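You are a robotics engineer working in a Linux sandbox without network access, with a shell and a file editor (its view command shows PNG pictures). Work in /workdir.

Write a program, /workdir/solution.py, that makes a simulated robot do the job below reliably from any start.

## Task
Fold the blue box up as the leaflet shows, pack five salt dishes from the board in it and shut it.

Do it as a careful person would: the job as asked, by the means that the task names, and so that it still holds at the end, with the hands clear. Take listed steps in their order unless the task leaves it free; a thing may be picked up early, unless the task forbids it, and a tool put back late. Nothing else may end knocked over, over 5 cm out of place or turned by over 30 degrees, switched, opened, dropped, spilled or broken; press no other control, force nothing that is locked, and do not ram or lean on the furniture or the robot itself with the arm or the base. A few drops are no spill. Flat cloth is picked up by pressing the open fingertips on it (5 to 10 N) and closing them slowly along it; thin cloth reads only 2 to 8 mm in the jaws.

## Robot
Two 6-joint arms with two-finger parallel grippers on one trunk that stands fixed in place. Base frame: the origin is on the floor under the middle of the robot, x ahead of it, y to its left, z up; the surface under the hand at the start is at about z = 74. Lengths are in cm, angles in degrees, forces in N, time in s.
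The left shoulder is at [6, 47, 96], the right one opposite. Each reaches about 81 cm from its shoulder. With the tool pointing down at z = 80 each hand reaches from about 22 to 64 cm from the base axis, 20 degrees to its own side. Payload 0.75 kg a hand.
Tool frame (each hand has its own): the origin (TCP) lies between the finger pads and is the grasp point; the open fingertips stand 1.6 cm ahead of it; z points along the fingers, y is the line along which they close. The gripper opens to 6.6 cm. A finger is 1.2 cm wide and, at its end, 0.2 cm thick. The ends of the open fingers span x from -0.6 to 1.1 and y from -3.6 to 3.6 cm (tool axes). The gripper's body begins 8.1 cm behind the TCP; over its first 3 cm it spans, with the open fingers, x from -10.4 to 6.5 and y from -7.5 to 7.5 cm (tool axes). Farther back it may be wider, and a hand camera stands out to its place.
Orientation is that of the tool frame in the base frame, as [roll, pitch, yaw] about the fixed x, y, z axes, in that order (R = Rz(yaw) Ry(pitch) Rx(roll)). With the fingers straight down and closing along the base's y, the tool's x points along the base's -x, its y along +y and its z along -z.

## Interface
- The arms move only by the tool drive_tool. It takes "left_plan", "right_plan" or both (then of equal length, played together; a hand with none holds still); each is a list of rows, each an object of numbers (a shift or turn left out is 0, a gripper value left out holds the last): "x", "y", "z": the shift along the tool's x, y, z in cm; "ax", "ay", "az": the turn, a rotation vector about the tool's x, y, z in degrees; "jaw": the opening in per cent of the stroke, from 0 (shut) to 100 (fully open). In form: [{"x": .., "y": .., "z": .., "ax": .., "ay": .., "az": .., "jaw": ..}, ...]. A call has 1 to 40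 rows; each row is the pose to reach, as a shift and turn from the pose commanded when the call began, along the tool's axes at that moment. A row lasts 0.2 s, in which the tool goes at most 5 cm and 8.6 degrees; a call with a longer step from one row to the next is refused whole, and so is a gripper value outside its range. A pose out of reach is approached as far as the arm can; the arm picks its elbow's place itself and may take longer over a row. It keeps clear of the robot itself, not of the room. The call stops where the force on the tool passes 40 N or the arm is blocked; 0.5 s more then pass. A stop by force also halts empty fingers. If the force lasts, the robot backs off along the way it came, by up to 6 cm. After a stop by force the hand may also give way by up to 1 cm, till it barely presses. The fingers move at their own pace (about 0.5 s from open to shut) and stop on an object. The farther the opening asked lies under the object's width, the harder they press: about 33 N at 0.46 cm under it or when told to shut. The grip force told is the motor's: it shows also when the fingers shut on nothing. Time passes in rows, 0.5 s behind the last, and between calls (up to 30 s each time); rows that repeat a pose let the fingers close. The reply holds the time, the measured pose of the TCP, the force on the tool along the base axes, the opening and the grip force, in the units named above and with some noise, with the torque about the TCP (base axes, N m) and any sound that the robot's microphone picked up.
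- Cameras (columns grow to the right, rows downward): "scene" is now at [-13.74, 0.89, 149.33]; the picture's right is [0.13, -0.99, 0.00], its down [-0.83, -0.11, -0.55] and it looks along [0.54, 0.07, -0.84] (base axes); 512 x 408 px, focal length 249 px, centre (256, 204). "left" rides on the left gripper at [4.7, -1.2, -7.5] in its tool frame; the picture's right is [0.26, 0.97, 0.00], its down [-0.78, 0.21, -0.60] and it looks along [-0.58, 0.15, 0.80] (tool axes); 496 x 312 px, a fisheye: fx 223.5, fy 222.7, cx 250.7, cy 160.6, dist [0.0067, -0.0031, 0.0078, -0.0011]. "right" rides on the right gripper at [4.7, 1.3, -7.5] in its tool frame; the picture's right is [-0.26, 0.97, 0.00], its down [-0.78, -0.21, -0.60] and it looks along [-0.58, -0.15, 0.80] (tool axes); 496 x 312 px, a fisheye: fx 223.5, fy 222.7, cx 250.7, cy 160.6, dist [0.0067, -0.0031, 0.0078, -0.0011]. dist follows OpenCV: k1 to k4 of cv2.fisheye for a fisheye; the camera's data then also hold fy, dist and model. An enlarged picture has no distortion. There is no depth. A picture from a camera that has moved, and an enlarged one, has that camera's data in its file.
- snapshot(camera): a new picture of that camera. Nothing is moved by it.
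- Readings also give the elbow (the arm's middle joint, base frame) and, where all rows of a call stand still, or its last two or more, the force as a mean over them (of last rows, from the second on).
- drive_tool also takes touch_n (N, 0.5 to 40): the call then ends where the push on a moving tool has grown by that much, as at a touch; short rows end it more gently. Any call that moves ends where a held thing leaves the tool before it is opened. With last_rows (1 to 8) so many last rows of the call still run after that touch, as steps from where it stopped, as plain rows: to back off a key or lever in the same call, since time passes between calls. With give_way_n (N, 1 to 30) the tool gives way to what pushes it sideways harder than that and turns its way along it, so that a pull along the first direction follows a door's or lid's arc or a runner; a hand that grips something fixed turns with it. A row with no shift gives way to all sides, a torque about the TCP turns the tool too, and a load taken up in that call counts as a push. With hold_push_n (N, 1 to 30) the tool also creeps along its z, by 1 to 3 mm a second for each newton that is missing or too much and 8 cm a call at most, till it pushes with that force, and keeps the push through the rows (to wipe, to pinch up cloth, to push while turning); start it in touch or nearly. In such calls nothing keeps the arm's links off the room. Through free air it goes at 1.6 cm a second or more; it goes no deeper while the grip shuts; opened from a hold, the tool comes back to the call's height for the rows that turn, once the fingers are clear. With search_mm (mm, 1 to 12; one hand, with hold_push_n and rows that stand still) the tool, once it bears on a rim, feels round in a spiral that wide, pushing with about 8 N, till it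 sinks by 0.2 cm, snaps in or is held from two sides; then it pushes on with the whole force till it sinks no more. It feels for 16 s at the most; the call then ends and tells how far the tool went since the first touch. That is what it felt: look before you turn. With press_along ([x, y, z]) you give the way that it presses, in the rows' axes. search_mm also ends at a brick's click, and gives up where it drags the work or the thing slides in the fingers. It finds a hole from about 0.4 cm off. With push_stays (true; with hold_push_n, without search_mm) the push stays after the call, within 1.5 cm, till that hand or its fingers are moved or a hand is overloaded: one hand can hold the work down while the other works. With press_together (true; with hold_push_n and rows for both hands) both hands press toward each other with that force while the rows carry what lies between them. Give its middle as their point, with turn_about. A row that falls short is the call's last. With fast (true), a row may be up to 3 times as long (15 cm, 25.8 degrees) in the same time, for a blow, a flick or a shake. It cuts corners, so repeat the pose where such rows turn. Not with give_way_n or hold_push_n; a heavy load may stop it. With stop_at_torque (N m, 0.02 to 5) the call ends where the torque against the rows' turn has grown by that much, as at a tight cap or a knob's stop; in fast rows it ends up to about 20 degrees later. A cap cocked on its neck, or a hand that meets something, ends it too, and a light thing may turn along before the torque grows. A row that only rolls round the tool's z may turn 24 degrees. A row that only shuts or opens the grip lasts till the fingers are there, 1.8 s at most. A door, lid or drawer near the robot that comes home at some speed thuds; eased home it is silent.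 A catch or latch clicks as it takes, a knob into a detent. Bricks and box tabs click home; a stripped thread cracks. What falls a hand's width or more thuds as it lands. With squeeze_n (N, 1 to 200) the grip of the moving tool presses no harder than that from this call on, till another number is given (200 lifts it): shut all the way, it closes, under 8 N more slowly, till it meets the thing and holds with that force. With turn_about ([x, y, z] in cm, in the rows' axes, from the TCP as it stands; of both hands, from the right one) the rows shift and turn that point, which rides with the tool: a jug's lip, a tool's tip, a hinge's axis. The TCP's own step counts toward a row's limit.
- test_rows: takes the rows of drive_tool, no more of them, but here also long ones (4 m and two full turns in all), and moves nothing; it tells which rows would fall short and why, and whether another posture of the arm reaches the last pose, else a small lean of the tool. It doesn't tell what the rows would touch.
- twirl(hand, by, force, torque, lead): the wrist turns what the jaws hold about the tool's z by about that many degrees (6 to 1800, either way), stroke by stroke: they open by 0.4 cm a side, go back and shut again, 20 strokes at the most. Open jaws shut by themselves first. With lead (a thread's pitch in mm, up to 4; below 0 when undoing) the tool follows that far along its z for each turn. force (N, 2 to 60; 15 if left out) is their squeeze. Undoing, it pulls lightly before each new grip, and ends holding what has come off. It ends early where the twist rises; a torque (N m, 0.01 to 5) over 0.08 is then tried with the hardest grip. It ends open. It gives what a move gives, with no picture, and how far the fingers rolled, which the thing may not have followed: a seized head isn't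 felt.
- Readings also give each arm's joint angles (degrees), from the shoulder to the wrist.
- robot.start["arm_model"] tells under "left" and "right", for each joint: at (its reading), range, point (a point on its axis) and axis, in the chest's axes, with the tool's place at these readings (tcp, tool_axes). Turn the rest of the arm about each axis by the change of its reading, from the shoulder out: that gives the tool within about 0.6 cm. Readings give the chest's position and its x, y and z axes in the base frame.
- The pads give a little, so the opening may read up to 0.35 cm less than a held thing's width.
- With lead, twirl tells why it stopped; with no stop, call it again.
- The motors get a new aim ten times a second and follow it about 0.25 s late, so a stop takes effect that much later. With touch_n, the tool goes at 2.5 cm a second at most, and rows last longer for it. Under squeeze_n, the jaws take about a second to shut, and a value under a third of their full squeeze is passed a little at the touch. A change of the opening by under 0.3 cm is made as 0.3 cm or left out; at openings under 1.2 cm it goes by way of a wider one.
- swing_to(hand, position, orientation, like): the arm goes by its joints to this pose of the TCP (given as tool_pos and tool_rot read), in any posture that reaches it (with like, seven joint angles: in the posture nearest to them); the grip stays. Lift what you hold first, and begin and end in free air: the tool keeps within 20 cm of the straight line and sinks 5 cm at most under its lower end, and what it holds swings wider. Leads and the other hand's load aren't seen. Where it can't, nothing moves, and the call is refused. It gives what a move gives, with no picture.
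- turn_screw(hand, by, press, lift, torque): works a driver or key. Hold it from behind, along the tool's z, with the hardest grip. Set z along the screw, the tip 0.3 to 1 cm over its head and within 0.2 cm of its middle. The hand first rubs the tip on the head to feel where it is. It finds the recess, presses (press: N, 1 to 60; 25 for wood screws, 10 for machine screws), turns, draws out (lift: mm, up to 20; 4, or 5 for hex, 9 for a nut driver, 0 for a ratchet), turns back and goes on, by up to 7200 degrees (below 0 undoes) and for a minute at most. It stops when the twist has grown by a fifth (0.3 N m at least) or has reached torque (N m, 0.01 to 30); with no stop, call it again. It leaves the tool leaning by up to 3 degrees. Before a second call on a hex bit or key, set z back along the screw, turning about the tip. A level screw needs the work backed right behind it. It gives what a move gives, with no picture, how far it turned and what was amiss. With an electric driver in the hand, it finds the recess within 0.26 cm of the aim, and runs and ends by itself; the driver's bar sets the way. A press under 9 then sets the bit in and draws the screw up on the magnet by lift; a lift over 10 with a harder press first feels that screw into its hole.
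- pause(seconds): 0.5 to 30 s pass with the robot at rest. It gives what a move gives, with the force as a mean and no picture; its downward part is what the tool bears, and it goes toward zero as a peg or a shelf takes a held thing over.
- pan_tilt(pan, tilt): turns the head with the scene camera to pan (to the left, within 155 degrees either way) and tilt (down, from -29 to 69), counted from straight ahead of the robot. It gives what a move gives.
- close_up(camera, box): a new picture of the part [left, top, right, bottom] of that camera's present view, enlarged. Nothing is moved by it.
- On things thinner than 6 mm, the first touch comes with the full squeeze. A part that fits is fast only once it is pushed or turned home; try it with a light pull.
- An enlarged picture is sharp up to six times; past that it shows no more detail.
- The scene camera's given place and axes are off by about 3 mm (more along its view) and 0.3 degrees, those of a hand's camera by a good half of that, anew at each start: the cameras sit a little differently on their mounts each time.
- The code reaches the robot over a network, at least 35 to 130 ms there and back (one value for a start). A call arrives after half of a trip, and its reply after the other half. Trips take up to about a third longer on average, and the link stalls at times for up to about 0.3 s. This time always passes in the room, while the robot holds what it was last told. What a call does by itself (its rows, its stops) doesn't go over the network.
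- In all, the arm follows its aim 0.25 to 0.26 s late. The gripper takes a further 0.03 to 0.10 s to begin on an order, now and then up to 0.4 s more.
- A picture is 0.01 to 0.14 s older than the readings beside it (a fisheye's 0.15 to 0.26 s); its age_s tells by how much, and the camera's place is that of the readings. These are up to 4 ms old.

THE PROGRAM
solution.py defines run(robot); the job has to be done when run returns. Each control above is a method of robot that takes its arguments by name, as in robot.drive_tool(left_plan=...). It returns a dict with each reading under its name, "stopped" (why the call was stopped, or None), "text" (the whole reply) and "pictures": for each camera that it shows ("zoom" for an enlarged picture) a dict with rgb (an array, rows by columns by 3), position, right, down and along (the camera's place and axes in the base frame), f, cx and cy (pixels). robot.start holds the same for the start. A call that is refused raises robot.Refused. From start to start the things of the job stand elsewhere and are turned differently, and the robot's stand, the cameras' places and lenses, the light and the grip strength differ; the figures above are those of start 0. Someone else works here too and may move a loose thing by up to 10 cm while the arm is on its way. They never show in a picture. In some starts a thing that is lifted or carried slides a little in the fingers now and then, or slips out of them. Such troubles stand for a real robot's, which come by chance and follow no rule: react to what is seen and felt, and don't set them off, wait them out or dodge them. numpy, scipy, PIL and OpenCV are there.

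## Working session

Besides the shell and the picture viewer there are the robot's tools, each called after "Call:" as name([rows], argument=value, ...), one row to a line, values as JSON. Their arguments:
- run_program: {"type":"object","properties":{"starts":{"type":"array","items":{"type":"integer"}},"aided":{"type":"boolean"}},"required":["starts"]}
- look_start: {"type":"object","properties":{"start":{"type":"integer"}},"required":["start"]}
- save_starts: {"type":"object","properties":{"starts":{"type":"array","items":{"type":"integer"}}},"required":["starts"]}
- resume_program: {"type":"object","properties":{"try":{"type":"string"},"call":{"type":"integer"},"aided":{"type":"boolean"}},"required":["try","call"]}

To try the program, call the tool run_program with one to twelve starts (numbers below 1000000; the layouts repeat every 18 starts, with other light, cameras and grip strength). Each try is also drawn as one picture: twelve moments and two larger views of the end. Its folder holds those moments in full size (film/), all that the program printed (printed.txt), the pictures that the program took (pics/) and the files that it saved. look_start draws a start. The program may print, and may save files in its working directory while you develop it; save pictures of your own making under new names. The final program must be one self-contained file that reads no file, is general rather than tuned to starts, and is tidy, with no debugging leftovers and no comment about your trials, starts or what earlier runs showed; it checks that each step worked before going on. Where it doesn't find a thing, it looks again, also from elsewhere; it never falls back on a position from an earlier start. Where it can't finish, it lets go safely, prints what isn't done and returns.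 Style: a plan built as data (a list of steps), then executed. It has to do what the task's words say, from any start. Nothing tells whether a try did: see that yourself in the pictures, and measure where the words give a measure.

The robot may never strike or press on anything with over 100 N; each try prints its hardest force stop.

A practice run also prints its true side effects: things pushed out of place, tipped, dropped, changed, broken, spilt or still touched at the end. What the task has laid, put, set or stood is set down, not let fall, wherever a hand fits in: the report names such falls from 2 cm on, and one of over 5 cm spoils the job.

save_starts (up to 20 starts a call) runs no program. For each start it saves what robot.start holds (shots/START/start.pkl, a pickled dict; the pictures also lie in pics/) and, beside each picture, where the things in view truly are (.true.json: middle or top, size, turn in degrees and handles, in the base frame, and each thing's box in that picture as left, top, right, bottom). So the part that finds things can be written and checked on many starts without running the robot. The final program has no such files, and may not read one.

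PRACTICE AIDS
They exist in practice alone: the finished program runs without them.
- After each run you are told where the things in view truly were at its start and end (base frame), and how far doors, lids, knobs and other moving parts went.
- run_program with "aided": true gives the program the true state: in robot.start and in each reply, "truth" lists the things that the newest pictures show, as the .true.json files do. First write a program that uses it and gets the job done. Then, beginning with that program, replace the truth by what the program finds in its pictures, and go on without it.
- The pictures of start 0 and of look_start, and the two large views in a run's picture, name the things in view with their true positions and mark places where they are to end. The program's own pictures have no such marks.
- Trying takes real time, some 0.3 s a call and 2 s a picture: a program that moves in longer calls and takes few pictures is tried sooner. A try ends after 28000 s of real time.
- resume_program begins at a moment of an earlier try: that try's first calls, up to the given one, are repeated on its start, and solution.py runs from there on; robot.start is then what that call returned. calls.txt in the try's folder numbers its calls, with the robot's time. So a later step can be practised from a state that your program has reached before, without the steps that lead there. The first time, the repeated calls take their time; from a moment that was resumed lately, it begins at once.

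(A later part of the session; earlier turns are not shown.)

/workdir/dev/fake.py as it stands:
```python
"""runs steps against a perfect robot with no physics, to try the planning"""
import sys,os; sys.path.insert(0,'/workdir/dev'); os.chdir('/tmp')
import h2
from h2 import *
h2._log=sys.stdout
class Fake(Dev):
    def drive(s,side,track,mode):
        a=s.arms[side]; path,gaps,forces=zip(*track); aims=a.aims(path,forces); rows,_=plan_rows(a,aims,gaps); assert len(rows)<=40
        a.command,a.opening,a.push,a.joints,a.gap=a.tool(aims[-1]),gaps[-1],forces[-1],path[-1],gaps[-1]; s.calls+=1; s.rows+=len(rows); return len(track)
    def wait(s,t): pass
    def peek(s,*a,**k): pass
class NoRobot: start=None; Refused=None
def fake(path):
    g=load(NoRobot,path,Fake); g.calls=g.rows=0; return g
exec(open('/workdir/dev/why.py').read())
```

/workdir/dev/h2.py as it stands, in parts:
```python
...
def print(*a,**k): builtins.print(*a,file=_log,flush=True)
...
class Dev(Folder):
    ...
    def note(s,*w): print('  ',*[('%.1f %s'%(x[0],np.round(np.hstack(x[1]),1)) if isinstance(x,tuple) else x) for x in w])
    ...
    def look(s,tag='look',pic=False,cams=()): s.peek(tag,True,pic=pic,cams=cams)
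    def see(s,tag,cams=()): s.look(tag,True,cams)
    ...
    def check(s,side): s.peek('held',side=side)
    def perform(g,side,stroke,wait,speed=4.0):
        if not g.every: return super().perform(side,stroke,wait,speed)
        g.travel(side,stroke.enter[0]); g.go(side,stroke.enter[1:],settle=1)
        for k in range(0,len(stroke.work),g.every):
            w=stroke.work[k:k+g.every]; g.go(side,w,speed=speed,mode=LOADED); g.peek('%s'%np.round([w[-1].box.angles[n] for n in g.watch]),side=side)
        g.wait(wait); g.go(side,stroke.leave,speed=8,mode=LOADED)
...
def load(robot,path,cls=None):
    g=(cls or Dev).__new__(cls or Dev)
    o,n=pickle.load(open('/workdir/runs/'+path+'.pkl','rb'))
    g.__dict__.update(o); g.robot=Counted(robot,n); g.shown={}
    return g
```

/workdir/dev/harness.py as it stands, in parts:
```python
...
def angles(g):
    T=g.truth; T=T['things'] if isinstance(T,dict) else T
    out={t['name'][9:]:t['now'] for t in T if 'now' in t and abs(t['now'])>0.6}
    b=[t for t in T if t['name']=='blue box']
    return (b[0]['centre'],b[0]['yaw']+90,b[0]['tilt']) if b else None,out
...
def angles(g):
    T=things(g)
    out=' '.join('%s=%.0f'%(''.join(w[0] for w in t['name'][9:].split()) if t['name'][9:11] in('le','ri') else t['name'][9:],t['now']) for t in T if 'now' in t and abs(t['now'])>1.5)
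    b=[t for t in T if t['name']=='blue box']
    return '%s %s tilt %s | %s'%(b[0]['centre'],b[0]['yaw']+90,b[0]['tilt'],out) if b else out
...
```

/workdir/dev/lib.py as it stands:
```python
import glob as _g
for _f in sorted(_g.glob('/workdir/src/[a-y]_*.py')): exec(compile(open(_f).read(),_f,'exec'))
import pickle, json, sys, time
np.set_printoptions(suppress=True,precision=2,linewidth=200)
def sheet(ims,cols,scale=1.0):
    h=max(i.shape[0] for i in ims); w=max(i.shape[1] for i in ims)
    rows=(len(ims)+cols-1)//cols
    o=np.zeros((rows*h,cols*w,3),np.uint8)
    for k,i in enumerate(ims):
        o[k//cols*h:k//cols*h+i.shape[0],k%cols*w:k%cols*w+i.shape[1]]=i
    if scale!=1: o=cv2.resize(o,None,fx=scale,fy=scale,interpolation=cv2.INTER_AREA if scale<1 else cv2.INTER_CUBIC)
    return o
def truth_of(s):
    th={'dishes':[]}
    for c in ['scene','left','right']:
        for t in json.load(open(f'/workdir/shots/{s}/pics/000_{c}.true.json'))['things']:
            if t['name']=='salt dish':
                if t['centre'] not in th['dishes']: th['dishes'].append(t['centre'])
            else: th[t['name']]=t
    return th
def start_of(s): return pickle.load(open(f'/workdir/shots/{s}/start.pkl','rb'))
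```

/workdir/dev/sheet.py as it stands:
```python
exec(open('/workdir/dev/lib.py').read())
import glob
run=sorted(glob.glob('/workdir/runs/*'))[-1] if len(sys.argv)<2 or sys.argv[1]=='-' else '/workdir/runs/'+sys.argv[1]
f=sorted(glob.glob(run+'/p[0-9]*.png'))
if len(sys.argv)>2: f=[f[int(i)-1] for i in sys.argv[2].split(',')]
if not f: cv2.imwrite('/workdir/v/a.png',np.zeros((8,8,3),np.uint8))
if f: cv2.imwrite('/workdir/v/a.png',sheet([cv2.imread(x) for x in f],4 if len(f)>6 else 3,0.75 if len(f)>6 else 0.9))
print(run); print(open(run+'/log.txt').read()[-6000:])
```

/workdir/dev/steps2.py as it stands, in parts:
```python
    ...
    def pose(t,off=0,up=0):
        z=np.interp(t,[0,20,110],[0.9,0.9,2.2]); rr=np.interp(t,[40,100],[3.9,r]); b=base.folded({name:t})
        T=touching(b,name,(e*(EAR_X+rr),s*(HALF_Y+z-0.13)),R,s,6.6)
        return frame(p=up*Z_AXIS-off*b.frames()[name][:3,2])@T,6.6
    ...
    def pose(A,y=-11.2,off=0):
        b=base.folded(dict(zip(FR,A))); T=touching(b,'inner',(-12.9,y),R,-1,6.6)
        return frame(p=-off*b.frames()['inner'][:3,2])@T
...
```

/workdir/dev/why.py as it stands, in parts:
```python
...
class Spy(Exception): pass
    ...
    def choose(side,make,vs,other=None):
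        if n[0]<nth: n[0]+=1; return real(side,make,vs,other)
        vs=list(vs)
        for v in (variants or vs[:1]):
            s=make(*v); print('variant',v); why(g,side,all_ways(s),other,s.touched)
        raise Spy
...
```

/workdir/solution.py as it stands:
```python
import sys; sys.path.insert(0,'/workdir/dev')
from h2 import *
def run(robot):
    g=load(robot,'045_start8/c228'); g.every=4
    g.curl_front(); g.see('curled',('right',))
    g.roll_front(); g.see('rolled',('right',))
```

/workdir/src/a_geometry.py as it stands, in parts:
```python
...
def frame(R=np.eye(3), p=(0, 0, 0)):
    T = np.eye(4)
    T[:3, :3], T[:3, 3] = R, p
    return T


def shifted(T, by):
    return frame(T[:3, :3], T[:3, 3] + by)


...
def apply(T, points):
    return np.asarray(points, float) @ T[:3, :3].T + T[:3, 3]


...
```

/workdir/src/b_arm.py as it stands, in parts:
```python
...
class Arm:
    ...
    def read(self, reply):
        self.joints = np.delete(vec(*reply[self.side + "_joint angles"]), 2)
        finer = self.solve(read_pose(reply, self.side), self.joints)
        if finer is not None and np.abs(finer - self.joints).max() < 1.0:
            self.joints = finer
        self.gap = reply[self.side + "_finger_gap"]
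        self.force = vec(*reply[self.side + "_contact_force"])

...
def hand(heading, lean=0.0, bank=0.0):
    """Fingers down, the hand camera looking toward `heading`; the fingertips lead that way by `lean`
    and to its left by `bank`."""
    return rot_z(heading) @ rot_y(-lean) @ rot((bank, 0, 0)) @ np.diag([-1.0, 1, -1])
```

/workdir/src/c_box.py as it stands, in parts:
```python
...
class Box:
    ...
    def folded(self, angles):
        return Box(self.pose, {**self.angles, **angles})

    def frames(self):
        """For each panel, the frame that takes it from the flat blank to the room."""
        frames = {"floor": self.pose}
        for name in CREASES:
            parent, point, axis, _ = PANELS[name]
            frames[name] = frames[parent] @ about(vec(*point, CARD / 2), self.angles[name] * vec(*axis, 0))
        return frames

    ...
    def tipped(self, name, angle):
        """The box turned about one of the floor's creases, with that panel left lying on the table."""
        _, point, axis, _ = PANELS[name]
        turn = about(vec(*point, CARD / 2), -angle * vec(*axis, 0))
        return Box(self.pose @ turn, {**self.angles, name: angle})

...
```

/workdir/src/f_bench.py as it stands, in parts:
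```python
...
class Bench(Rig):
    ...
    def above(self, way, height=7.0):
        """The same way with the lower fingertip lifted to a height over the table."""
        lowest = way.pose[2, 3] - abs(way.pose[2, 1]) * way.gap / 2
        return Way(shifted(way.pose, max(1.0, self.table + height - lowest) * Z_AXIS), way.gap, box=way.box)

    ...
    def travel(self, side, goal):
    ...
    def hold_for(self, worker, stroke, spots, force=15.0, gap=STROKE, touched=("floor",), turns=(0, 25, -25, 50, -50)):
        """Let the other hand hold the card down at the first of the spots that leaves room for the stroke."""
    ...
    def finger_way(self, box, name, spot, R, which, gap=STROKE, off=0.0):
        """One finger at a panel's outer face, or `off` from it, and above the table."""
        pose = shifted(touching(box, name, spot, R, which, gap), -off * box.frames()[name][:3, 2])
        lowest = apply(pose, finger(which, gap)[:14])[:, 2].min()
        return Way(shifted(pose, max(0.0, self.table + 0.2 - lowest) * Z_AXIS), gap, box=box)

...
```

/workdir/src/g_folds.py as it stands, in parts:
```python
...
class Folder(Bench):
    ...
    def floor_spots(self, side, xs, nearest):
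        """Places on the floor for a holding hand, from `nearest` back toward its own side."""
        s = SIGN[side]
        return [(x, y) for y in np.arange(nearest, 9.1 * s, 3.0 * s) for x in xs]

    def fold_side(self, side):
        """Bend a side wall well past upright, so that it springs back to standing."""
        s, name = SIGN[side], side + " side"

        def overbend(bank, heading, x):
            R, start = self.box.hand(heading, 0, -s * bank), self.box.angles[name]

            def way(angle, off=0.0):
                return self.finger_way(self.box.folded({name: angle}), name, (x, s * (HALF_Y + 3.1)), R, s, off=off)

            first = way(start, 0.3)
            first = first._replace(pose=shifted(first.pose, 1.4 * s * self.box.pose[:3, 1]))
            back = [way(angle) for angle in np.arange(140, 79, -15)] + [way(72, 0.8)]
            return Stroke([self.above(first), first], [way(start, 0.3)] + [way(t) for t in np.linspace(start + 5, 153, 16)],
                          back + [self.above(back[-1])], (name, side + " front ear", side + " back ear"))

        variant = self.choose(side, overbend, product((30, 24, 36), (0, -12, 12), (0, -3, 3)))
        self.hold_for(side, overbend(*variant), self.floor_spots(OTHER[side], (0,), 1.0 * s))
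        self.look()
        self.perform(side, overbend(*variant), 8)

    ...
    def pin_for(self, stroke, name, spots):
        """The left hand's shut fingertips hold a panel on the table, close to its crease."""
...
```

View /workdir/v/a.png

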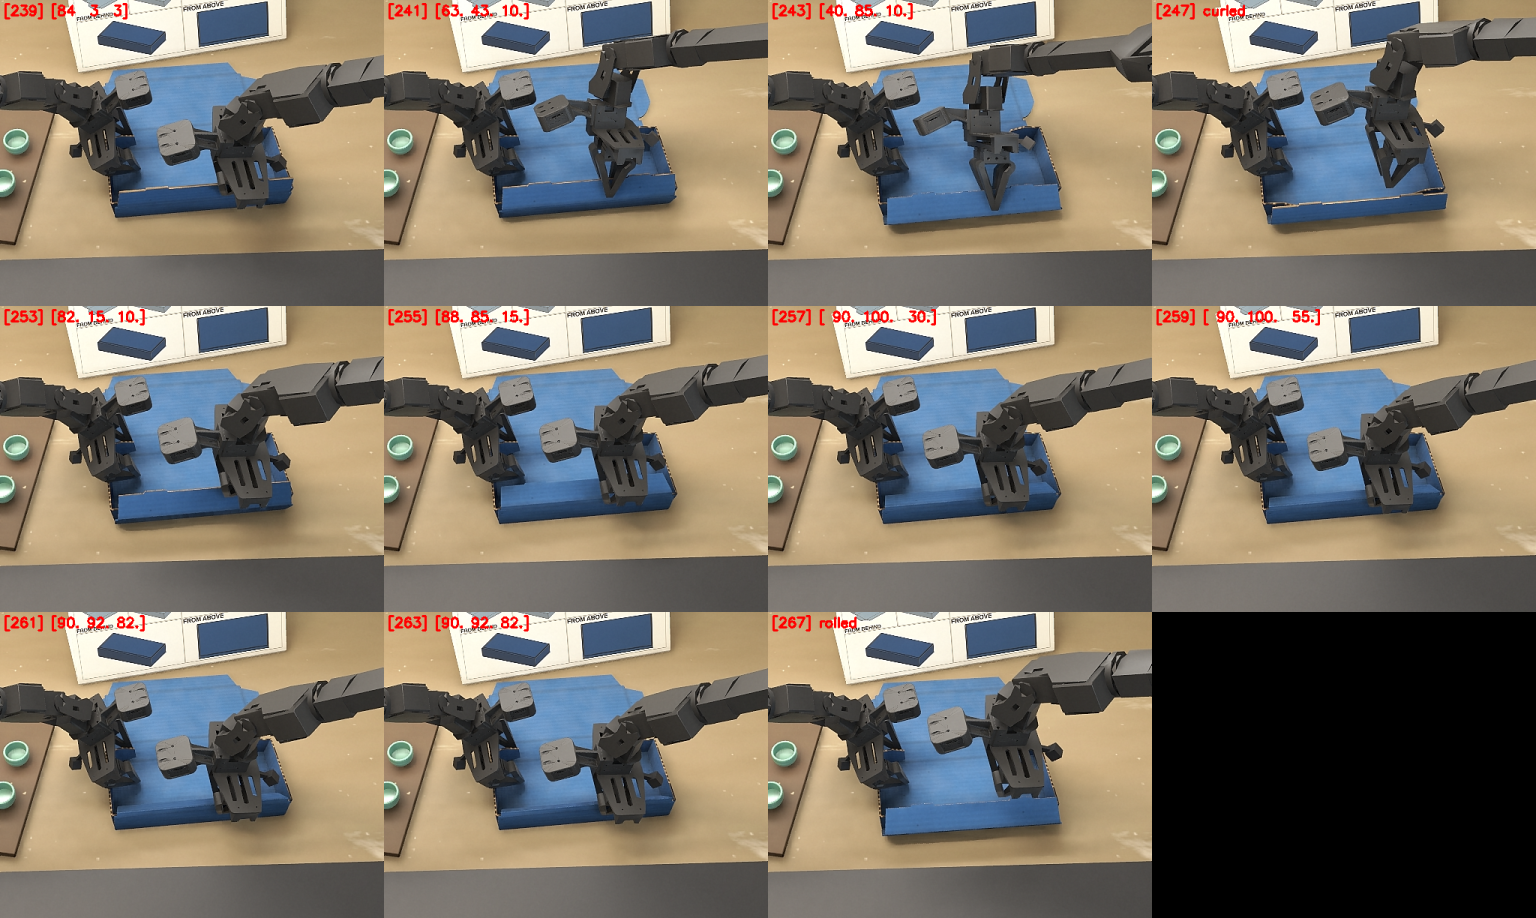

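```bash
cd /workdir; grep -n "peel(" -r runs/0[0-3]*/solution.py 2>/dev/null | tail -8; ls runs/032_start8 | head -20; cat dev/harness.py | sed -n 55,102p
```

```text
runs/033_start8/solution.py:7:        peel(g,'right','inner',(-12.6,-12.645),(-0.08,-1),[dict(zip(FR,vec(30,11,8)*t)) for t in np.linspace(0,1,7)[1:]],lean=-12,F=4)
runs/034_start8/solution.py:7:        peel(g,'right','inner',(-12.6,-12.645),(-0.08,-1),[dict(zip(FR,vec(30,11,8)*t)) for t in np.linspace(0,1,7)[1:]],skew=15,F=4)
c134.pkl
c136.pkl
c152.pkl
c154.pkl
c177.pkl
c179.pkl
c195.pkl
c197.pkl
c197n.pkl
calls.txt
film
film.png
log.txt
p01.png
p02.png
p03.png
p04.png
p05.png
p06.png
p07.png
def at(g,p,R,finger=0.0):
    """pose in box axes, with the point (0,finger,0) of the tip frame at p"""
    return g.box.pose@frame(R,p)@frame(p=(0,-finger,0))
def rel(g,side,finger=0.0):
    return apply(inverse(g.box.pose)@g.arms[side].tip(),(0,finger,0))
_k=[0]
def peek(g,tag,P,mag=6,side=None,finger=0):
    v=zoom(g,apply(g.box.pose,P),mag); _k[0]+=1
    im=v.rgb[:,:,::-1].copy(); cv2.putText(im,tag,(5,20),0,0.6,(0,0,255),2); cv2.imwrite('p%02d.png'%_k[0],im)
    print(tag,angles(g),*( (rel(g,side,finger),g.arms[side].force,g.arms[side].gap) if side else ()))

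TN={'front wall':'front','wall top':'top','inner wall':'inner','back wall':'back','left lid wing':'left wing','right lid wing':'right wing','tuck flap':'tuck','lid flap':'tuck','lid tuck':'tuck'}
def things(g):
    T=g.truth; return T['things'] if isinstance(T,dict) else T
def true_box(g,T=None):
    """update the box from the truth"""
    T=T or things(g); A=[];B=[]
    for t in T:
        n=t['name'][9:]; n=TN.get(n,n)
        if 'now' in t and n in g.box.angles: g.box.angles[n]=t['now']
        loc={'':(0,0),'left side':(0,HALF_Y),'right side':(0,-HALF_Y),'front':(-HALF_X,0),'back':(HALF_X,0)}.get(n) if t['name'].startswith('blue box') else None
        if loc is not None: A.append(loc); B.append((t.get('pivot') or t['centre'])[:2])
    if len(A)>=3:
        A=np.array(A,float);B=np.array(B);a=A-A.mean(0);b=B-B.mean(0)
        yaw=np.degrees(np.arctan2((a[:,0]*b[:,1]-a[:,1]*b[:,0]).sum(),(a*b).sum())); R=rot_z(yaw)
        p=B.mean(0)-R[:2,:2]@A.mean(0)
        if not hasattr(g,'fudge'): g.fudge=g.box.pose[:2,3]-p
        g.box.pose=frame(R,(*(p+g.fudge),g.box.pose[2,3]))
def angles(g):
    T=things(g)
    out=' '.join('%s=%.0f'%(''.join(w[0] for w in t['name'][9:].split()) if t['name'][9:11] in('le','ri') else t['name'][9:],t['now']) for t in T if 'now' in t and abs(t['now'])>1.5)
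    b=[t for t in T if t['name']=='blue box']
    return '%s %s tilt %s | %s'%(b[0]['centre'],b[0]['yaw']+90,b[0]['tilt'],out) if b else out
def look(g,tag,P=(2,0,2),mag=3.5,side=None,finger=0):
    peek(g,'[%d] %s'%(g.robot.n+1,tag),P,mag,side,finger); true_box(g); save(g,'c%d'%g.robot.n,True)
OTHER={'left':'right','right':'left'}
def rise(g,side,z=9):
    a=g.arms[side]; T=a.tip(a.goal); 
    if np.any(a.push): g.go(side,T,mode=SOFT)
    g.go(side,frame(p=(0,0,max(0.1,g.box.pose[2,3]+z-T[2,3])))@T,speed=12)
def hold(g,side,x,y,lean=20,F=10,z=9,heading=None,gap=STROKE):
    s=SIGN[side]; R=hand(-90*s if heading is None else heading,lean)
    rise(g,side,z); g.swing(side,at(g,(x,y,z),R),gap)
    g.go(side,at(g,(x,y,1.2),R))
    zz=CARD+0.1+0.5*sind(lean)
    g.go(side,at(g,(x,y,zz),R),(at(g,(x,y,zz-0.1),R),None,vec(0,0,-F)),speed=2,free=False); print('hold',side,rel(g,side),g.arms[side].force)
def ang(g,*names):
    g.truth=g.robot.snapshot(camera='scene')['truth']; true_box(g); return [g.box.angles[n] for n in names]
```

```bash
cd /workdir; grep -l "peel" runs/0[0-3]*/solution.py | tail -12; for r in 020 022 024 026; do ls -d runs/${r}_*; cat runs/${r}_*/solution.py | head -24; done 2>/dev/null | cut -c1-220 | head -90
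```

```text
runs/033_start8/solution.py
runs/034_start8/solution.py
runs/020_start8
import sys; sys.path.insert(0,'/workdir/dev')
from steps1 import *
def run(robot):
    g=restore(robot,'012_start8/held'); side='right'; bank=42;F=5;z=0.12
    s=SIGN[side]; R=hand(0,0,-s*bank); out=g.box.pose[:3,1]*s; f=s*3.3
    arc=lambda t,r,n=0,R=R,z=z: at(g,(0,s*(HALF_Y+r*cosd(t)+n*sind(t)),z+r*sind(t)-n*cosd(t)),R,f)
    rise(g,side); g.swing(side,arc(0,4.3,z=8),6.6)
    g.go(side,arc(0,4.3,z=1),fine=1)
    g.go(side,arc(0,4.3),speed=2,fine=1); a=rel(g,side,f)
    P=lambda t: -F*(out*cosd(t)+Z_AXIS*sind(t))
    g.go(side,arc(0,3.9),(arc(0,3.75),None,P(0)),speed=2,free=False); print('edge',a,rel(g,side,f))
    g.go(side,*[(arc(t,3.75),None,P(t)) for t in np.arange(3,46,3)],speed=3,free=False); look(g,'lift',side=side,finger=f)
    R=hand(0,0,-s*30)
    g.go(side,arc(45,3.85),arc(45,5.2),arc(20,5.2,R=R),arc(5,5,R=R),speed=5); look(g,'rel',side=side,finger=f)
    g.go(side,arc(5,3.9,R=R),speed=4,free=False); t0=18
    for peak,wait in ((110,0),(110,0),(110,3),(110,10),(130,0),(130,3),(130,10)):
        g.go(side,*[arc(t,3.1,0.15,R,0.14) for t in np.linspace(t0,peak,12)],speed=4,free=False); A=ang(g,'right side'); t0=45
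        if wait: g.robot.pause(seconds=wait)
        g.go(side,*[arc(t,3.1,0.15,R,0.14) for t in np.linspace(peak,t0,10)],speed=6,free=False); B=ang(g,'right side'); g.robot.pause(seconds=3); print(peak,wait,A,B,ang(g,'right side'))
runs/022_start8
import sys; sys.path.insert(0,'/workdir/dev')
from harness import *
def trial(g,side,bank,F,z,top):
    s=SIGN[side]; a=g.arms[side]; name=side+' side'; A0,=ang(g,name); out=g.box.pose[:3,1]*s
    R=hand(0,0,-s*bank); f=s*3.3
    arc=lambda t,r,h=0: at(g,(0,s*(HALF_Y+r*cosd(t)),h+z+r*sind(t)),R,f)
    rise(g,side,4); g.swing(side,arc(A0,4.4,4),6.6)
    g.go(side,arc(A0,4.3,1.0),fine=1); g.go(side,arc(A0,4.3),speed=2,fine=1)
    g.go(side,arc(A0,3.9),(arc(A0,3.8),None,-F*out),speed=2,free=False)
    g.go(side,*[(arc(t,3.8),None,-F*out) for t in np.linspace(A0,top,5)[1:]],speed=2,free=False)
    q=a.goal.copy(); aim0=a.solve(a.command,q); give=a.give(q,-out)
    for dF in np.arange(0,F+3,0.5):
        aim=aim0-dF*give
        r=g.robot.drive_tool(**{side+'_plan':a.rows([aim],[None])}); a.read(r); a.command=a.tool(aim)
        A,=ang(g,name); print(bank,F-dF,A,rel(g,side,f),aim-a.joints)
        if A<1.5+A0: break
    a.goal=a.joints; a.push=np.zeros(3); g.go(side,arc(top,5.2),speed=4)
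def run(robot):
    g=restore(robot,'012_start8/held')
    trial(g,'right',10,4,0.0,12); trial(g,'right',45,4,0.12,14)
runs/024_start8
import sys; sys.path.insert(0,'/workdir/dev')
from steps1 import *
def trial(g,F,pre,chase,bank=42,top=16,side='left',x=0):
    a=g.arms[side]; s=SIGN[side]; crease=side+' side'; out=vec(0,s,0); P=vec(x,s*SIDE_TOP,0.02+0.14*sind(bank)); f=s*3.3
    R0=hand(0,0,-s*bank); box=Box(g.box.pose.copy(),g.box.angles); A0=0
    def pose(t,d,h=0):
        Fr=on(g,crease,t,P,box)
        return frame(box.pose[:3,:3]@R0,apply(Fr,P+d*out)+h*Z_AXIS)@frame(p=(0,-f,0))
    push=lambda t: -F*on(g,crease,t,P,box)[:3,:3]@out
    g.go(side,pose(A0,0.5,1),fine=1); g.go(side,pose(A0,0.45),speed=2); p=rel(g,side,f)
    g.go(side,pose(A0,0.1),(pose(A0,-pre),None,push(A0)),speed=2,free=False); txt='F%s pre%s ch%s edge %s %s'%(F,pre,chase,p,rel(g,side,f))
    t0=0;lag=0
    for k,t in enumerate(np.linspace(A0,top,4)[1:]):
        g.go(side,*[(pose(u,-pre-chase*u/top,lag),None,push(u)) for u in np.linspace(t0,t,3)[1:]],speed=3,free=False); t0=t
        e=apply(a.tip(),(0,f,0))-apply(pose(t,0),(0,f,0)); lag=np.clip(lag-0.5*e[2],-0.3,1.5); txt+=' %s'%(e@box.pose[:3,:3])
    print(txt,ang(g,crease),g.box.pose[:2,3]-box.pose[:2,3])
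    g.go(side,pose(top,0),pose(top,1.3),speed=5,free=False)
def run(robot):
    g=restore(robot,'023_start8/c60')
    rise(g,'right'); rise(g,'left'); g.swing('left',at(g,(0,18,12),hand(-60,20)))
    hold(g,'right',0,-4,F=16); g.swing('left',at(g,(0,17.5,7),hand(0,0,-42),3.3),6.6); look(g,'ready')
    trial(g,0,0.4,0.2); trial(g,0,0.7,0.3); trial(g,1.5,0.4,0.3); trial(g,3,0.3,0.3); trial(g,0,1.0,0.3)
    look(g,'end')
runs/026_start8
import sys; sys.path.insert(0,'/workdir/dev')
from steps1 import *
def trial(g,F,pre,chase,bank=42,top=16,side='left',x=0,n=5):
    a=g.arms[side]; s=SIGN[side]; crease=side+' side'; out=vec(0,s,0); P=vec(x,s*SIDE_TOP,0.07); f=s*3.3
    R0=hand(0,0,-s*bank); box=Box(g.box.pose.copy(),g.box.angles); A0=0
    def pose(t,d,h=0):
        Fr=on(g,crease,t,P,box)
        return frame(box.pose[:3,:3]@R0,apply(Fr,P+d*out)+h*Z_AXIS)@frame(p=(0,-f,0))
    push=lambda t: -F*on(g,crease,t,P,box)[:3,:3]@out
    g.stiff=False; g.go(side,pose(A0,0.5,1),fine=1); g.go(side,pose(A0,0.45),speed=2); b0=a.bias.copy()
    def rep(t):
        e=apply(a.tip(),(0,f,0))-apply(pose(t,0),(0,f,0)); u=a.give(a.joints,push(t)/F)
        print('  t%2.0f'%t,e@box.pose[:3,:3],'dq',a.joints-a.goal,'F0 F3 F4',(a.strain/u)[[0,3,4]],'b',(a.bias-b0)[1:3],a.sense[:5])
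    print('F',F,'pre',pre,'chase',chase); g.stiff=True
    g.go(side,pose(A0,-0.05),speed=2,free=False); rep(0)
    g.go(side,(pose(A0,-pre),None,push(A0)),speed=2,free=False); rep(0)
    t0=0
    for k,t in enumerate(np.linspace(A0,top,n+1)[1:]):
        g.go(side,*[(pose(u,-pre-chase*u/top),None,push(u)) for u in np.linspace(t0,t,3)[1:]],speed=3,free=False); t0=t; rep(t)
    print(ang(g,crease),g.box.pose[:2,3]-box.pose[:2,3]); g.stiff=False; a.bias=b0
    g.go(side,pose(top,0),pose(top,1.3),speed=5,free=False)
def run(robot):
    g=restore(robot,'024_start8/c70')
    trial(g,3,0.15,0.1); trial(g,4,0.2,0.2);  trial(g,5,0.2,0.3,top=33,n=8)
```

```bash
cd /workdir; python3 - <<'EOF'
p='src/g_folds.py'; s=open(p).read()
new='''    def peel_side(self, force=5.0):
        """Push a fingertip against the right side's edge and lift the edge by friction."""
        name, out = "right side", -self.box.pose[:3, 1]

        def edge(bank, x, lean, level=0.1):
            R = self.box.hand(0, lean, bank)

            def way(angle, off, up=0.0, push=0.0):
                box = self.box.folded({name: angle})
                panel = box.frames()[name]
                point = apply(panel, (x, -SIDE_TOP - off, level)) + up * Z_AXIS
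                return Way(frame(R, point + R[:, 1] * STROKE / 2), STROKE, push * panel[:3, 1], box)

            start = self.box.angles[name]
            lift = [way(start + (32 - start) * t, -0.15 - 0.15 * t, push=force) for t in np.linspace(0, 1, 8)]
            return Stroke([self.above(way(start, 0.5)), way(start, 0.4, 0.7)],
                          [way(start, 0.4, -0.25), way(start, 0.3), way(start, -0.05)] + lift,
                          [way(32, 0), way(32, 1.3), self.above(way(32, 1.3), 5)],
                          (name, "right front ear", "right back ear"))

        variant = self.choose("right", edge, product((45, 40, 35), (0, 3, -3), (0, -10, 10)))
        self.hold_for("right", edge(*variant), self.floor_spots("left", (0,), -1.0))
        self.look()
        stroke = edge(*variant)
        self.travel("right", stroke.enter[0])
        self.go("right", stroke.enter[1:], settle=2)
        landed = self.go("right", stroke.work[:1], speed=2, mode=PRESSING)[2] - 0.25
        stroke = edge(*variant, 0.12 + landed)
        self.go("right", stroke.work[1:3], speed=2, mode=PRESSING)
        self.go("right", stroke.work[3:4], speed=2, mode=PRESSING)
        for way in stroke.work[4:]:
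            self.note("peel", self.go("right", [way], speed=2, mode=LOADED) @ self.box.pose[:3, :3])
        self.wait(4)
        self.check("right")
        self.go("right", stroke.leave, speed=5, mode=PRESSING)

    def crease_left(self):
        """Start the left side's crease: the left hand pins that side, the right one tips the blank up."""
        name = "right side"

        def tip_up(angle, bank, x, heading):
            def way(tip, off=0.0):
                R = self.box.hand(heading, 0, bank - 0.6 * tip)
                return self.finger_way(self.box.tipped("left side", tip), name, (x, -HALF_Y - 2.9), R, -1, off=off)

            first = way(0, 0.3)
            first = first._replace(pose=shifted(first.pose, -1.6 * self.box.pose[:3, 1]))
            return Stroke([self.above(first), first], [way(0, 0.3)] + [way(t) for t in np.linspace(1, angle, 12)],
                          [way(t) for t in np.linspace(angle, 1, 8)] + [way(0, 0.3), first, self.above(first)],
                          (name, "right front ear", "right back ear"))

        variant = self.choose("right", tip_up, product((48, 42), (30, 24), (3, 0), (0, 12, -12)))
        self.pin_for(tip_up(*variant), "left side", [(x, HALF_Y + 1.2) for x in (3, 0, 5)])
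        self.look()
        self.perform("right", tip_up(*variant), 7, speed=8)

'''
s=s.replace("    def fold_side(self, side):",new+"    def fold_side(self, side):")
s=s.replace("[way(t) for t in np.linspace(start + 5, 153, 16)]","[way(t) for t in np.linspace(start + 5, 168, 18)]").replace("back = [way(angle) for angle in np.arange(140, 79, -15)] + [way(72, 0.8)]","back = [way(angle) for angle in np.arange(155, 94, -15)] + [way(82, 0.8)]")
open(p,'w').write(s)
EOF
cat > solution.py <<'EOF'
import sys; sys.path.insert(0,'/workdir/dev')
from h2 import *
def run(robot):
    g=load(robot,'007_start8/caln')
    g.peel_side(); g.see('peeled')
    g.crease_left(); g.see('levered')
    g.fold_side('left'); g.see('left')
    g.fold_side('right'); g.see('right')
EOF
cat > /tmp/a.py <<'EOF'
exec(open('/workdir/dev/fake.py').read()); g=fake('007_start8/caln')
g.note=lambda *w: w[0]!='peel' and Dev.note(g,*w)
t=time.time(); g.peel_side(); g.box=g.box.folded({'right side':17}); g.crease_left(); g.box=g.box.folded({'left side':12})
g.fold_side('left'); g.box=g.box.folded({'left side':95}); g.fold_side('right'); print(time.time()-t,g.calls,g.rows)
EOF
python3 /tmp/a.py
```

```text
   right edge 1.5 [45  0  0]
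   left holder 1.5 [ 0. -1.  0. 36.]
   right tip_up 1.5 [48 30  3  0]
   left pin 1.5 [ 3.  14.4  0.  12.   0. ]
   left overbend 1.5 [30  0  0]
   right holder 1.2 [ 0.  1. 25. 36.]
   right overbend 1.5 [30  0  0]
   left holder 1.2 [ 0. -1.  0. 36.]
0.6936893463134766 41 355
```

Call:
resume_program(try="007_start8", call=34, aided=true)

```text
start 8: the program ran to its end; ended at 195 s after 67 calls; force stops 1, the hardest at 40 N; side effects: gift box is still touched; picture: runs/048_start8/film.png
truly, at the start (base frame, cm): blue box middle [35.4, -13.8, 74.1], turned -86.0 degrees; salt dish middle [46.4, 22.6, 76.4], turned -100.0 degrees; blue box inside top [35.6, -13.8, 74.3], turned -86.0 degrees; salt dish middle [33.2, 17.3, 76.4], turned -100.0 degrees; salt dish middle [38.5, 24.0, 76.4], turned -100.0 degrees; salt dish middle [41.1, 15.8, 76.4], turned -100.0 degrees; salt dish middle [30.6, 25.5, 76.4], turned -100.0 degrees; board middle [37.8, 20.3, 74.6], turned -100.0 degrees; blue box left side middle [34.2, 1.3, 74.1], turned to 0.0 degrees (shut 90.0, open 0.0); blue box left back ear middle [42.3, 1.9, 74.1], turned to 0.0 degrees (shut 90.0, open 0.0); blue box left front ear middle [26.0, 0.6, 74.1], turned to 0.0 degrees (shut 90.0, open 0.0); blue box back wall middle [43.5, -13.1, 74.1], turned to -0.0 degrees (shut 90.0, open 0.0); blue box front wall middle [27.3, -14.4, 74.1], turned to -0.0 degrees (shut 90.0, open 0.0); blue box wall top middle [25.0, -14.6, 74.1], turned to -0.0 degrees (shut 90.0, open 0.0); blue box inner wall middle [22.8, -14.8, 74.1], turned to 0.0 degrees (shut 90.0, open 0.0); blue box left lid wing middle [50.3, 1.6, 74.1], turned to 0.0 degrees (shut 90.0, open 0.0)
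truly, at the end (base frame, cm): blue box middle [35.3, -13.3, 74.1], turned -87.0 degrees; salt dish middle [46.4, 22.6, 76.4], turned -100.0 degrees; blue box inside top [35.4, -13.3, 74.3], turned -87.0 degrees; salt dish middle [33.2, 17.3, 76.4], turned -100.0 degrees; salt dish middle [38.5, 24.0, 76.4], turned -100.0 degrees; salt dish middle [41.1, 15.8, 76.4], turned -100.0 degrees; salt dish middle [30.6, 25.5, 76.4], turned -100.0 degrees; blue box right side middle [36.0, -26.4, 76.1], turned to 92.9 degrees (shut 90.0, open 0.0); blue box back wall middle [43.4, -12.8, 74.2], turned to 0.2 degrees (shut 90.0, open 0.0); blue box front wall middle [27.1, -13.8, 74.2], turned to 0.1 degrees (shut 90.0, open 0.0); blue box wall top middle [24.9, -14.0, 74.2], turned to -0.0 degrees (shut 90.0, open 0.0); blue box right back ear middle [43.7, -27.3, 76.1], turned to -37.6 degrees (shut 90.0, open 0.0); blue box right front ear middle [28.4, -28.3, 76.2], turned to -37.6 degrees (shut 90.0, open 0.0); blue box inner wall middle [22.6, -14.1, 74.2], turned to -0.0 degrees (shut 90.0, open 0.0); blue box left side middle [34.3, 1.7, 74.5], turned to 10.4 degrees (shut 90.0, open 0.0); blue box lid middle [50.9, -12.4, 74.2], turned to -0.0 degrees (shut 90.0, open 0.0)
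truly, parts that move: blue box left side turns from 90 (shut) to 0 (open) degrees: 0 at the start, 0 to 10.4 on the way, 10.4 at the end; blue box left back ear turns from 90 (shut) to 0 (open) degrees: 0 at the start, 0 to 1.2 on the way, 1.1 at the end; blue box left front ear turns from 90 (shut) to 0 (open) degrees: 0 at the start, 0 to 0.1 on the way, 0.1 at the end; blue box back wall turns from 90 (shut) to 0 (open) degrees: -0 at the start, -0 to 0.3 on the way, 0.2 at the end; blue box front wall turns from 90 (shut) to 0 (open) degrees: -0 at the start, -0 to 0.1 on the way, 0.1 at the end; blue box wall top turns from 90 (shut) to 0 (open) degrees: -0 at the start, -0 to -0 on the way, -0 at the end; blue box inner wall turns from 90 (shut) to 0 (open) degrees: 0 at the start, 0 to 0 on the way, -0 at the end; blue box left lid wing turns from 90 (shut) to 0 (open) degrees: 0 at the start, 0 to 1.4 on the way, 1.3 at the end
```

```bash
cd /workdir; python3 dev/sheet.py
```

```text
/workdir/runs/048_start8
   right edge 1.5 [45  0  0]
   left holder 1.5 [ 0. -1.  0. 36.]
[39] look [35.3, -13.6] 4 tilt 0 | 
   peel [-0.26  0.17 -0.11]
   peel [-0.27  0.17  0.  ]
   peel [-0.24  0.13 -0.11]
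   peel [-0.23  0.08 -0.18]
   peel [-0.24  0.14  0.04]
   peel [-0.21  0.13  0.06]
   peel [-0.17  0.01 -0.12]
[55] held [35.4, -13.5] 5 tilt 0 | rs=27 tip [ -0.1  -13.74   4.34] F [  0. -14.  -7.] gap 6.59
[57] peeled [35.4, -13.5] 5 tilt 0 | rs=10
   right tip_up 1.5 [48 30  3  0]
   left pin 1.5 [ 3.  14.4  0.  12.   0. ]
[63] look [35.3, -13.4] 5 tilt 0 | 
[69] held [35.3, -13.4] 4 tilt 0 |  tip [ 3.32 -3.48 22.14] F [-8. -8. -3.] gap 6.59
[71] levered [35.3, -13.4] 4 tilt 0 | rs=8
   left overbend 1.5 [30  0  0]
   right holder 1.2 [ 0.  1. 25. 36.]
[76] look [35.2, -13.1] 5 tilt 0 | ls=6
NOTE 80 stopped in row 11 (left hand): the force on the tool passed its limit at 40 N (the reading []
[84] held [35.5, -13.6] 3 tilt 0 | ls=10 tip [-0.19  7.06  2.83] F [-4.  6.  4.] gap 6.59
[86] left [35.5, -13.6] 3 tilt 0 | 
   right overbend 1.5 [30  0  0]
   left holder 1.1 [ 0. -1.  0. 36.]
[93] look [35.3, -13.6] 3 tilt 0 | 
[99] held [35.3, -13.3] 3 tilt 0 | rs=158 rfe=-69 rbe=-69 tip [ 0.4  -7.14  3.06] F [-9. -8. 12.] gap 6.59
[101] right [35.3, -13.3] 3 tilt 0 | rs=93 rfe=-38 rbe=-38
```

View /workdir/v/a.png

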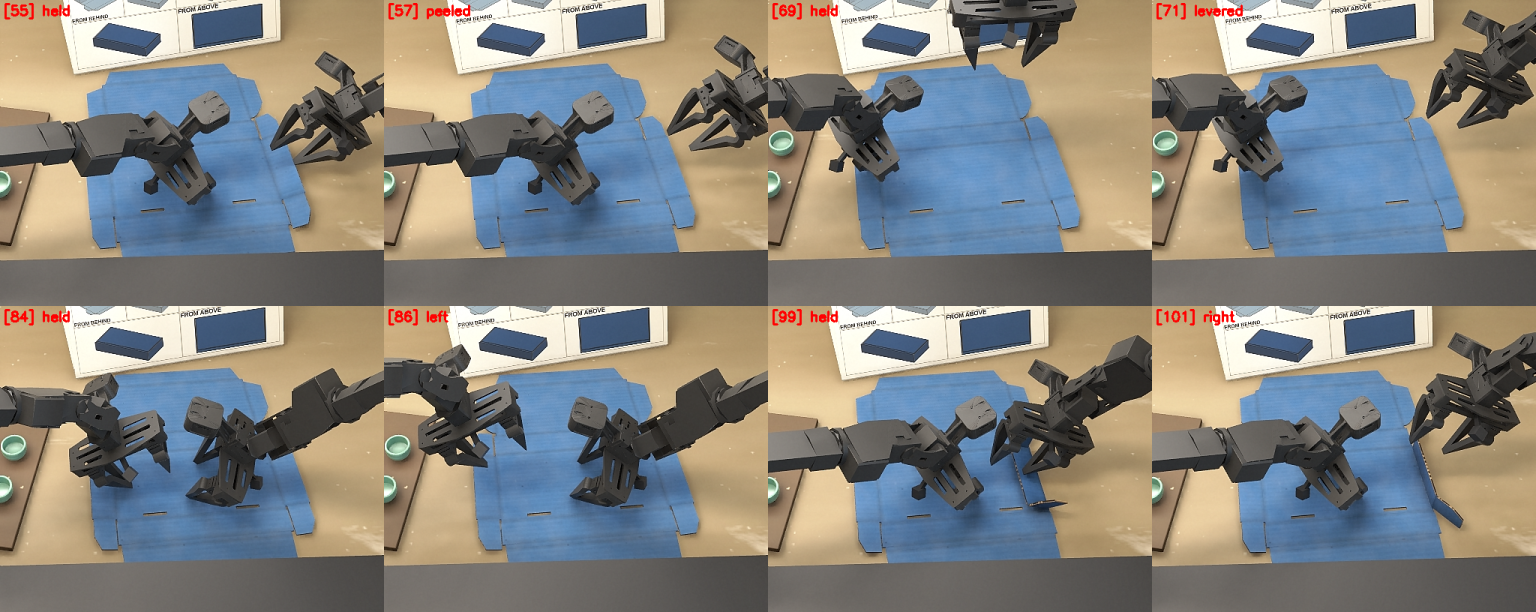

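```bash
cd /workdir; cat > solution.py <<'EOF'
import sys; sys.path.insert(0,'/workdir/dev')
from h2 import *
def run(robot):
    g=load(robot,'048_start8/c57'); g.every=2; g.watch=('left side',); g.mag=2.8; g.focus=(2,0,8)
    g.crease_left(); g.see('levered')
EOF
```

```text
(no output)
```

Call:
resume_program(try="048_start8", call=57, aided=true)

```text
start 8: the program ran to its end; ended at 126 s after 26 calls; force stops 0; side effects: gift box left side is still touched; picture: runs/049_start8/film.png
truly, at the start (base frame, cm): blue box middle [35.4, -13.8, 74.1], turned -86.0 degrees; salt dish middle [46.4, 22.6, 76.4], turned -100.0 degrees; blue box inside top [35.6, -13.8, 74.3], turned -86.0 degrees; salt dish middle [33.2, 17.3, 76.4], turned -100.0 degrees; salt dish middle [38.5, 24.0, 76.4], turned -100.0 degrees; salt dish middle [41.1, 15.8, 76.4], turned -100.0 degrees; salt dish middle [30.6, 25.5, 76.4], turned -100.0 degrees; board middle [37.8, 20.3, 74.6], turned -100.0 degrees; blue box left side middle [34.2, 1.3, 74.1], turned to 0.0 degrees (shut 90.0, open 0.0); blue box left back ear middle [42.3, 1.9, 74.1], turned to 0.0 degrees (shut 90.0, open 0.0); blue box left front ear middle [26.0, 0.6, 74.1], turned to 0.0 degrees (shut 90.0, open 0.0); blue box back wall middle [43.5, -13.1, 74.1], turned to -0.0 degrees (shut 90.0, open 0.0); blue box front wall middle [27.3, -14.4, 74.1], turned to -0.0 degrees (shut 90.0, open 0.0); blue box wall top middle [25.0, -14.6, 74.1], turned to -0.0 degrees (shut 90.0, open 0.0); blue box inner wall middle [22.8, -14.8, 74.1], turned to 0.0 degrees (shut 90.0, open 0.0); blue box left lid wing middle [50.3, 1.6, 74.1], turned to 0.0 degrees (shut 90.0, open 0.0)
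truly, at the end (base frame, cm): blue box middle [35.3, -13.2, 74.9], turned -85.0 degrees; salt dish middle [46.4, 22.6, 76.4], turned -100.0 degrees; blue box inside top [35.4, -13.2, 75.0], turned -85.0 degrees; salt dish middle [33.2, 17.3, 76.4], turned -100.0 degrees; salt dish middle [38.5, 24.0, 76.4], turned -100.0 degrees; salt dish middle [41.1, 15.8, 76.4], turned -100.0 degrees; salt dish middle [30.6, 25.5, 76.4], turned -100.0 degrees; blue box left side middle [34.0, 1.8, 74.1], turned to 3.1 degrees (shut 90.0, open 0.0); blue box left back ear middle [42.1, 2.4, 74.2], turned to 1.3 degrees (shut 90.0, open 0.0); blue box right side middle [36.5, -28.2, 76.1], turned to 12.3 degrees (shut 90.0, open 0.0); blue box right back ear middle [44.5, -27.5, 76.1], turned to 0.0 degrees (shut 90.0, open 0.0); blue box left front ear middle [25.8, 1.1, 74.2], turned to 0.1 degrees (shut 90.0, open 0.0); blue box left lid wing middle [50.0, 2.1, 74.2], turned to 1.5 degrees (shut 90.0, open 0.0); blue box right front ear middle [28.3, -28.9, 76.1], turned to 0.0 degrees (shut 90.0, open 0.0); blue box right lid wing middle [52.3, -26.0, 75.8], turned to 0.0 degrees (shut 90.0, open 0.0); blue box back wall middle [43.4, -12.6, 74.9], turned to 0.4 degrees (shut 90.0, open 0.0)
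truly, parts that move: blue box left side turns from 90 (shut) to 0 (open) degrees: 0 at the start, 0 to 44.4 on the way, 3.1 at the end; blue box left back ear turns from 90 (shut) to 0 (open) degrees: 0 at the start, 0 to 1.3 on the way, 1.3 at the end; blue box left front ear turns from 90 (shut) to 0 (open) degrees: 0 at the start, 0 to 0.1 on the way, 0.1 at the end; blue box back wall turns from 90 (shut) to 0 (open) degrees: -0 at the start, -0 to 11 on the way, 0.4 at the end; blue box front wall turns from 90 (shut) to 0 (open) degrees: -0 at the start, -0 to 0.1 on the way, 0.1 at the end; blue box wall top turns from 90 (shut) to 0 (open) degrees: -0 at the start, -0 to -0 on the way, -0 at the end; blue box inner wall turns from 90 (shut) to 0 (open) degrees: 0 at the start, 0 to 0 on the way, -0 at the end; blue box left lid wing turns from 90 (shut) to 0 (open) degrees: 0 at the start, 0 to 12 on the way, 1.5 at the end
```

```bash
cd /workdir; python3 dev/sheet.py
```

```text
/workdir/runs/049_start8
   right tip_up 1.5 [48 30  3  0]
   left pin 1.5 [ 3.  14.4  0.  12.   0. ]
[63] look [35.3, -13.4] 5 tilt 0 | rs=10
[68] [1.] [35.3, -13.4] 5 tilt 0 |  tip [  3.03 -13.51   1.79] F [-12.  -7.   6.] gap 6.59
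[70] [10.] [35.3, -13.2] 5 tilt 8 | back=2 ls=8 lw=2 rs=13 tip [  3.08 -13.     5.93] F [ -2.  -2. -11.] gap 6.59
[72] [18.] [35.2, -12.8] 5 tilt 17 | back=4 ls=16 tip [  3.06 -11.96  10.31] F [ -1.  -2. -11.] gap 6.59
[74] [27.] [35.2, -12.2] 4 tilt 24 | back=6 ls=24 rs=15 tip [  3.22 -10.38  13.79] F [ -2.  -3. -10.] gap 6.59
[76] [35.] [35.1, -11.2] 4 tilt 33 | back=8 ls=32 lw=6 tip [ 3.32 -8.08 17.47] F [-14. -11.  -4.] gap 6.59
[78] [44.] [35.0, -10.1] 4 tilt 41 | back=10 ls=40 lw=9 tip [ 3.42 -5.28 20.62] F [-13. -14.  -4.] gap 6.59
[80] [48.] [34.9, -9.5] 4 tilt 45 | ls=44 lw=12 rs=19 tip [ 3.57 -3.65 21.97] F [-14. -16.  -4.] gap 6.59
[83] levered [35.3, -13.2] 5 tilt 3 | ls=3 rs=12
```

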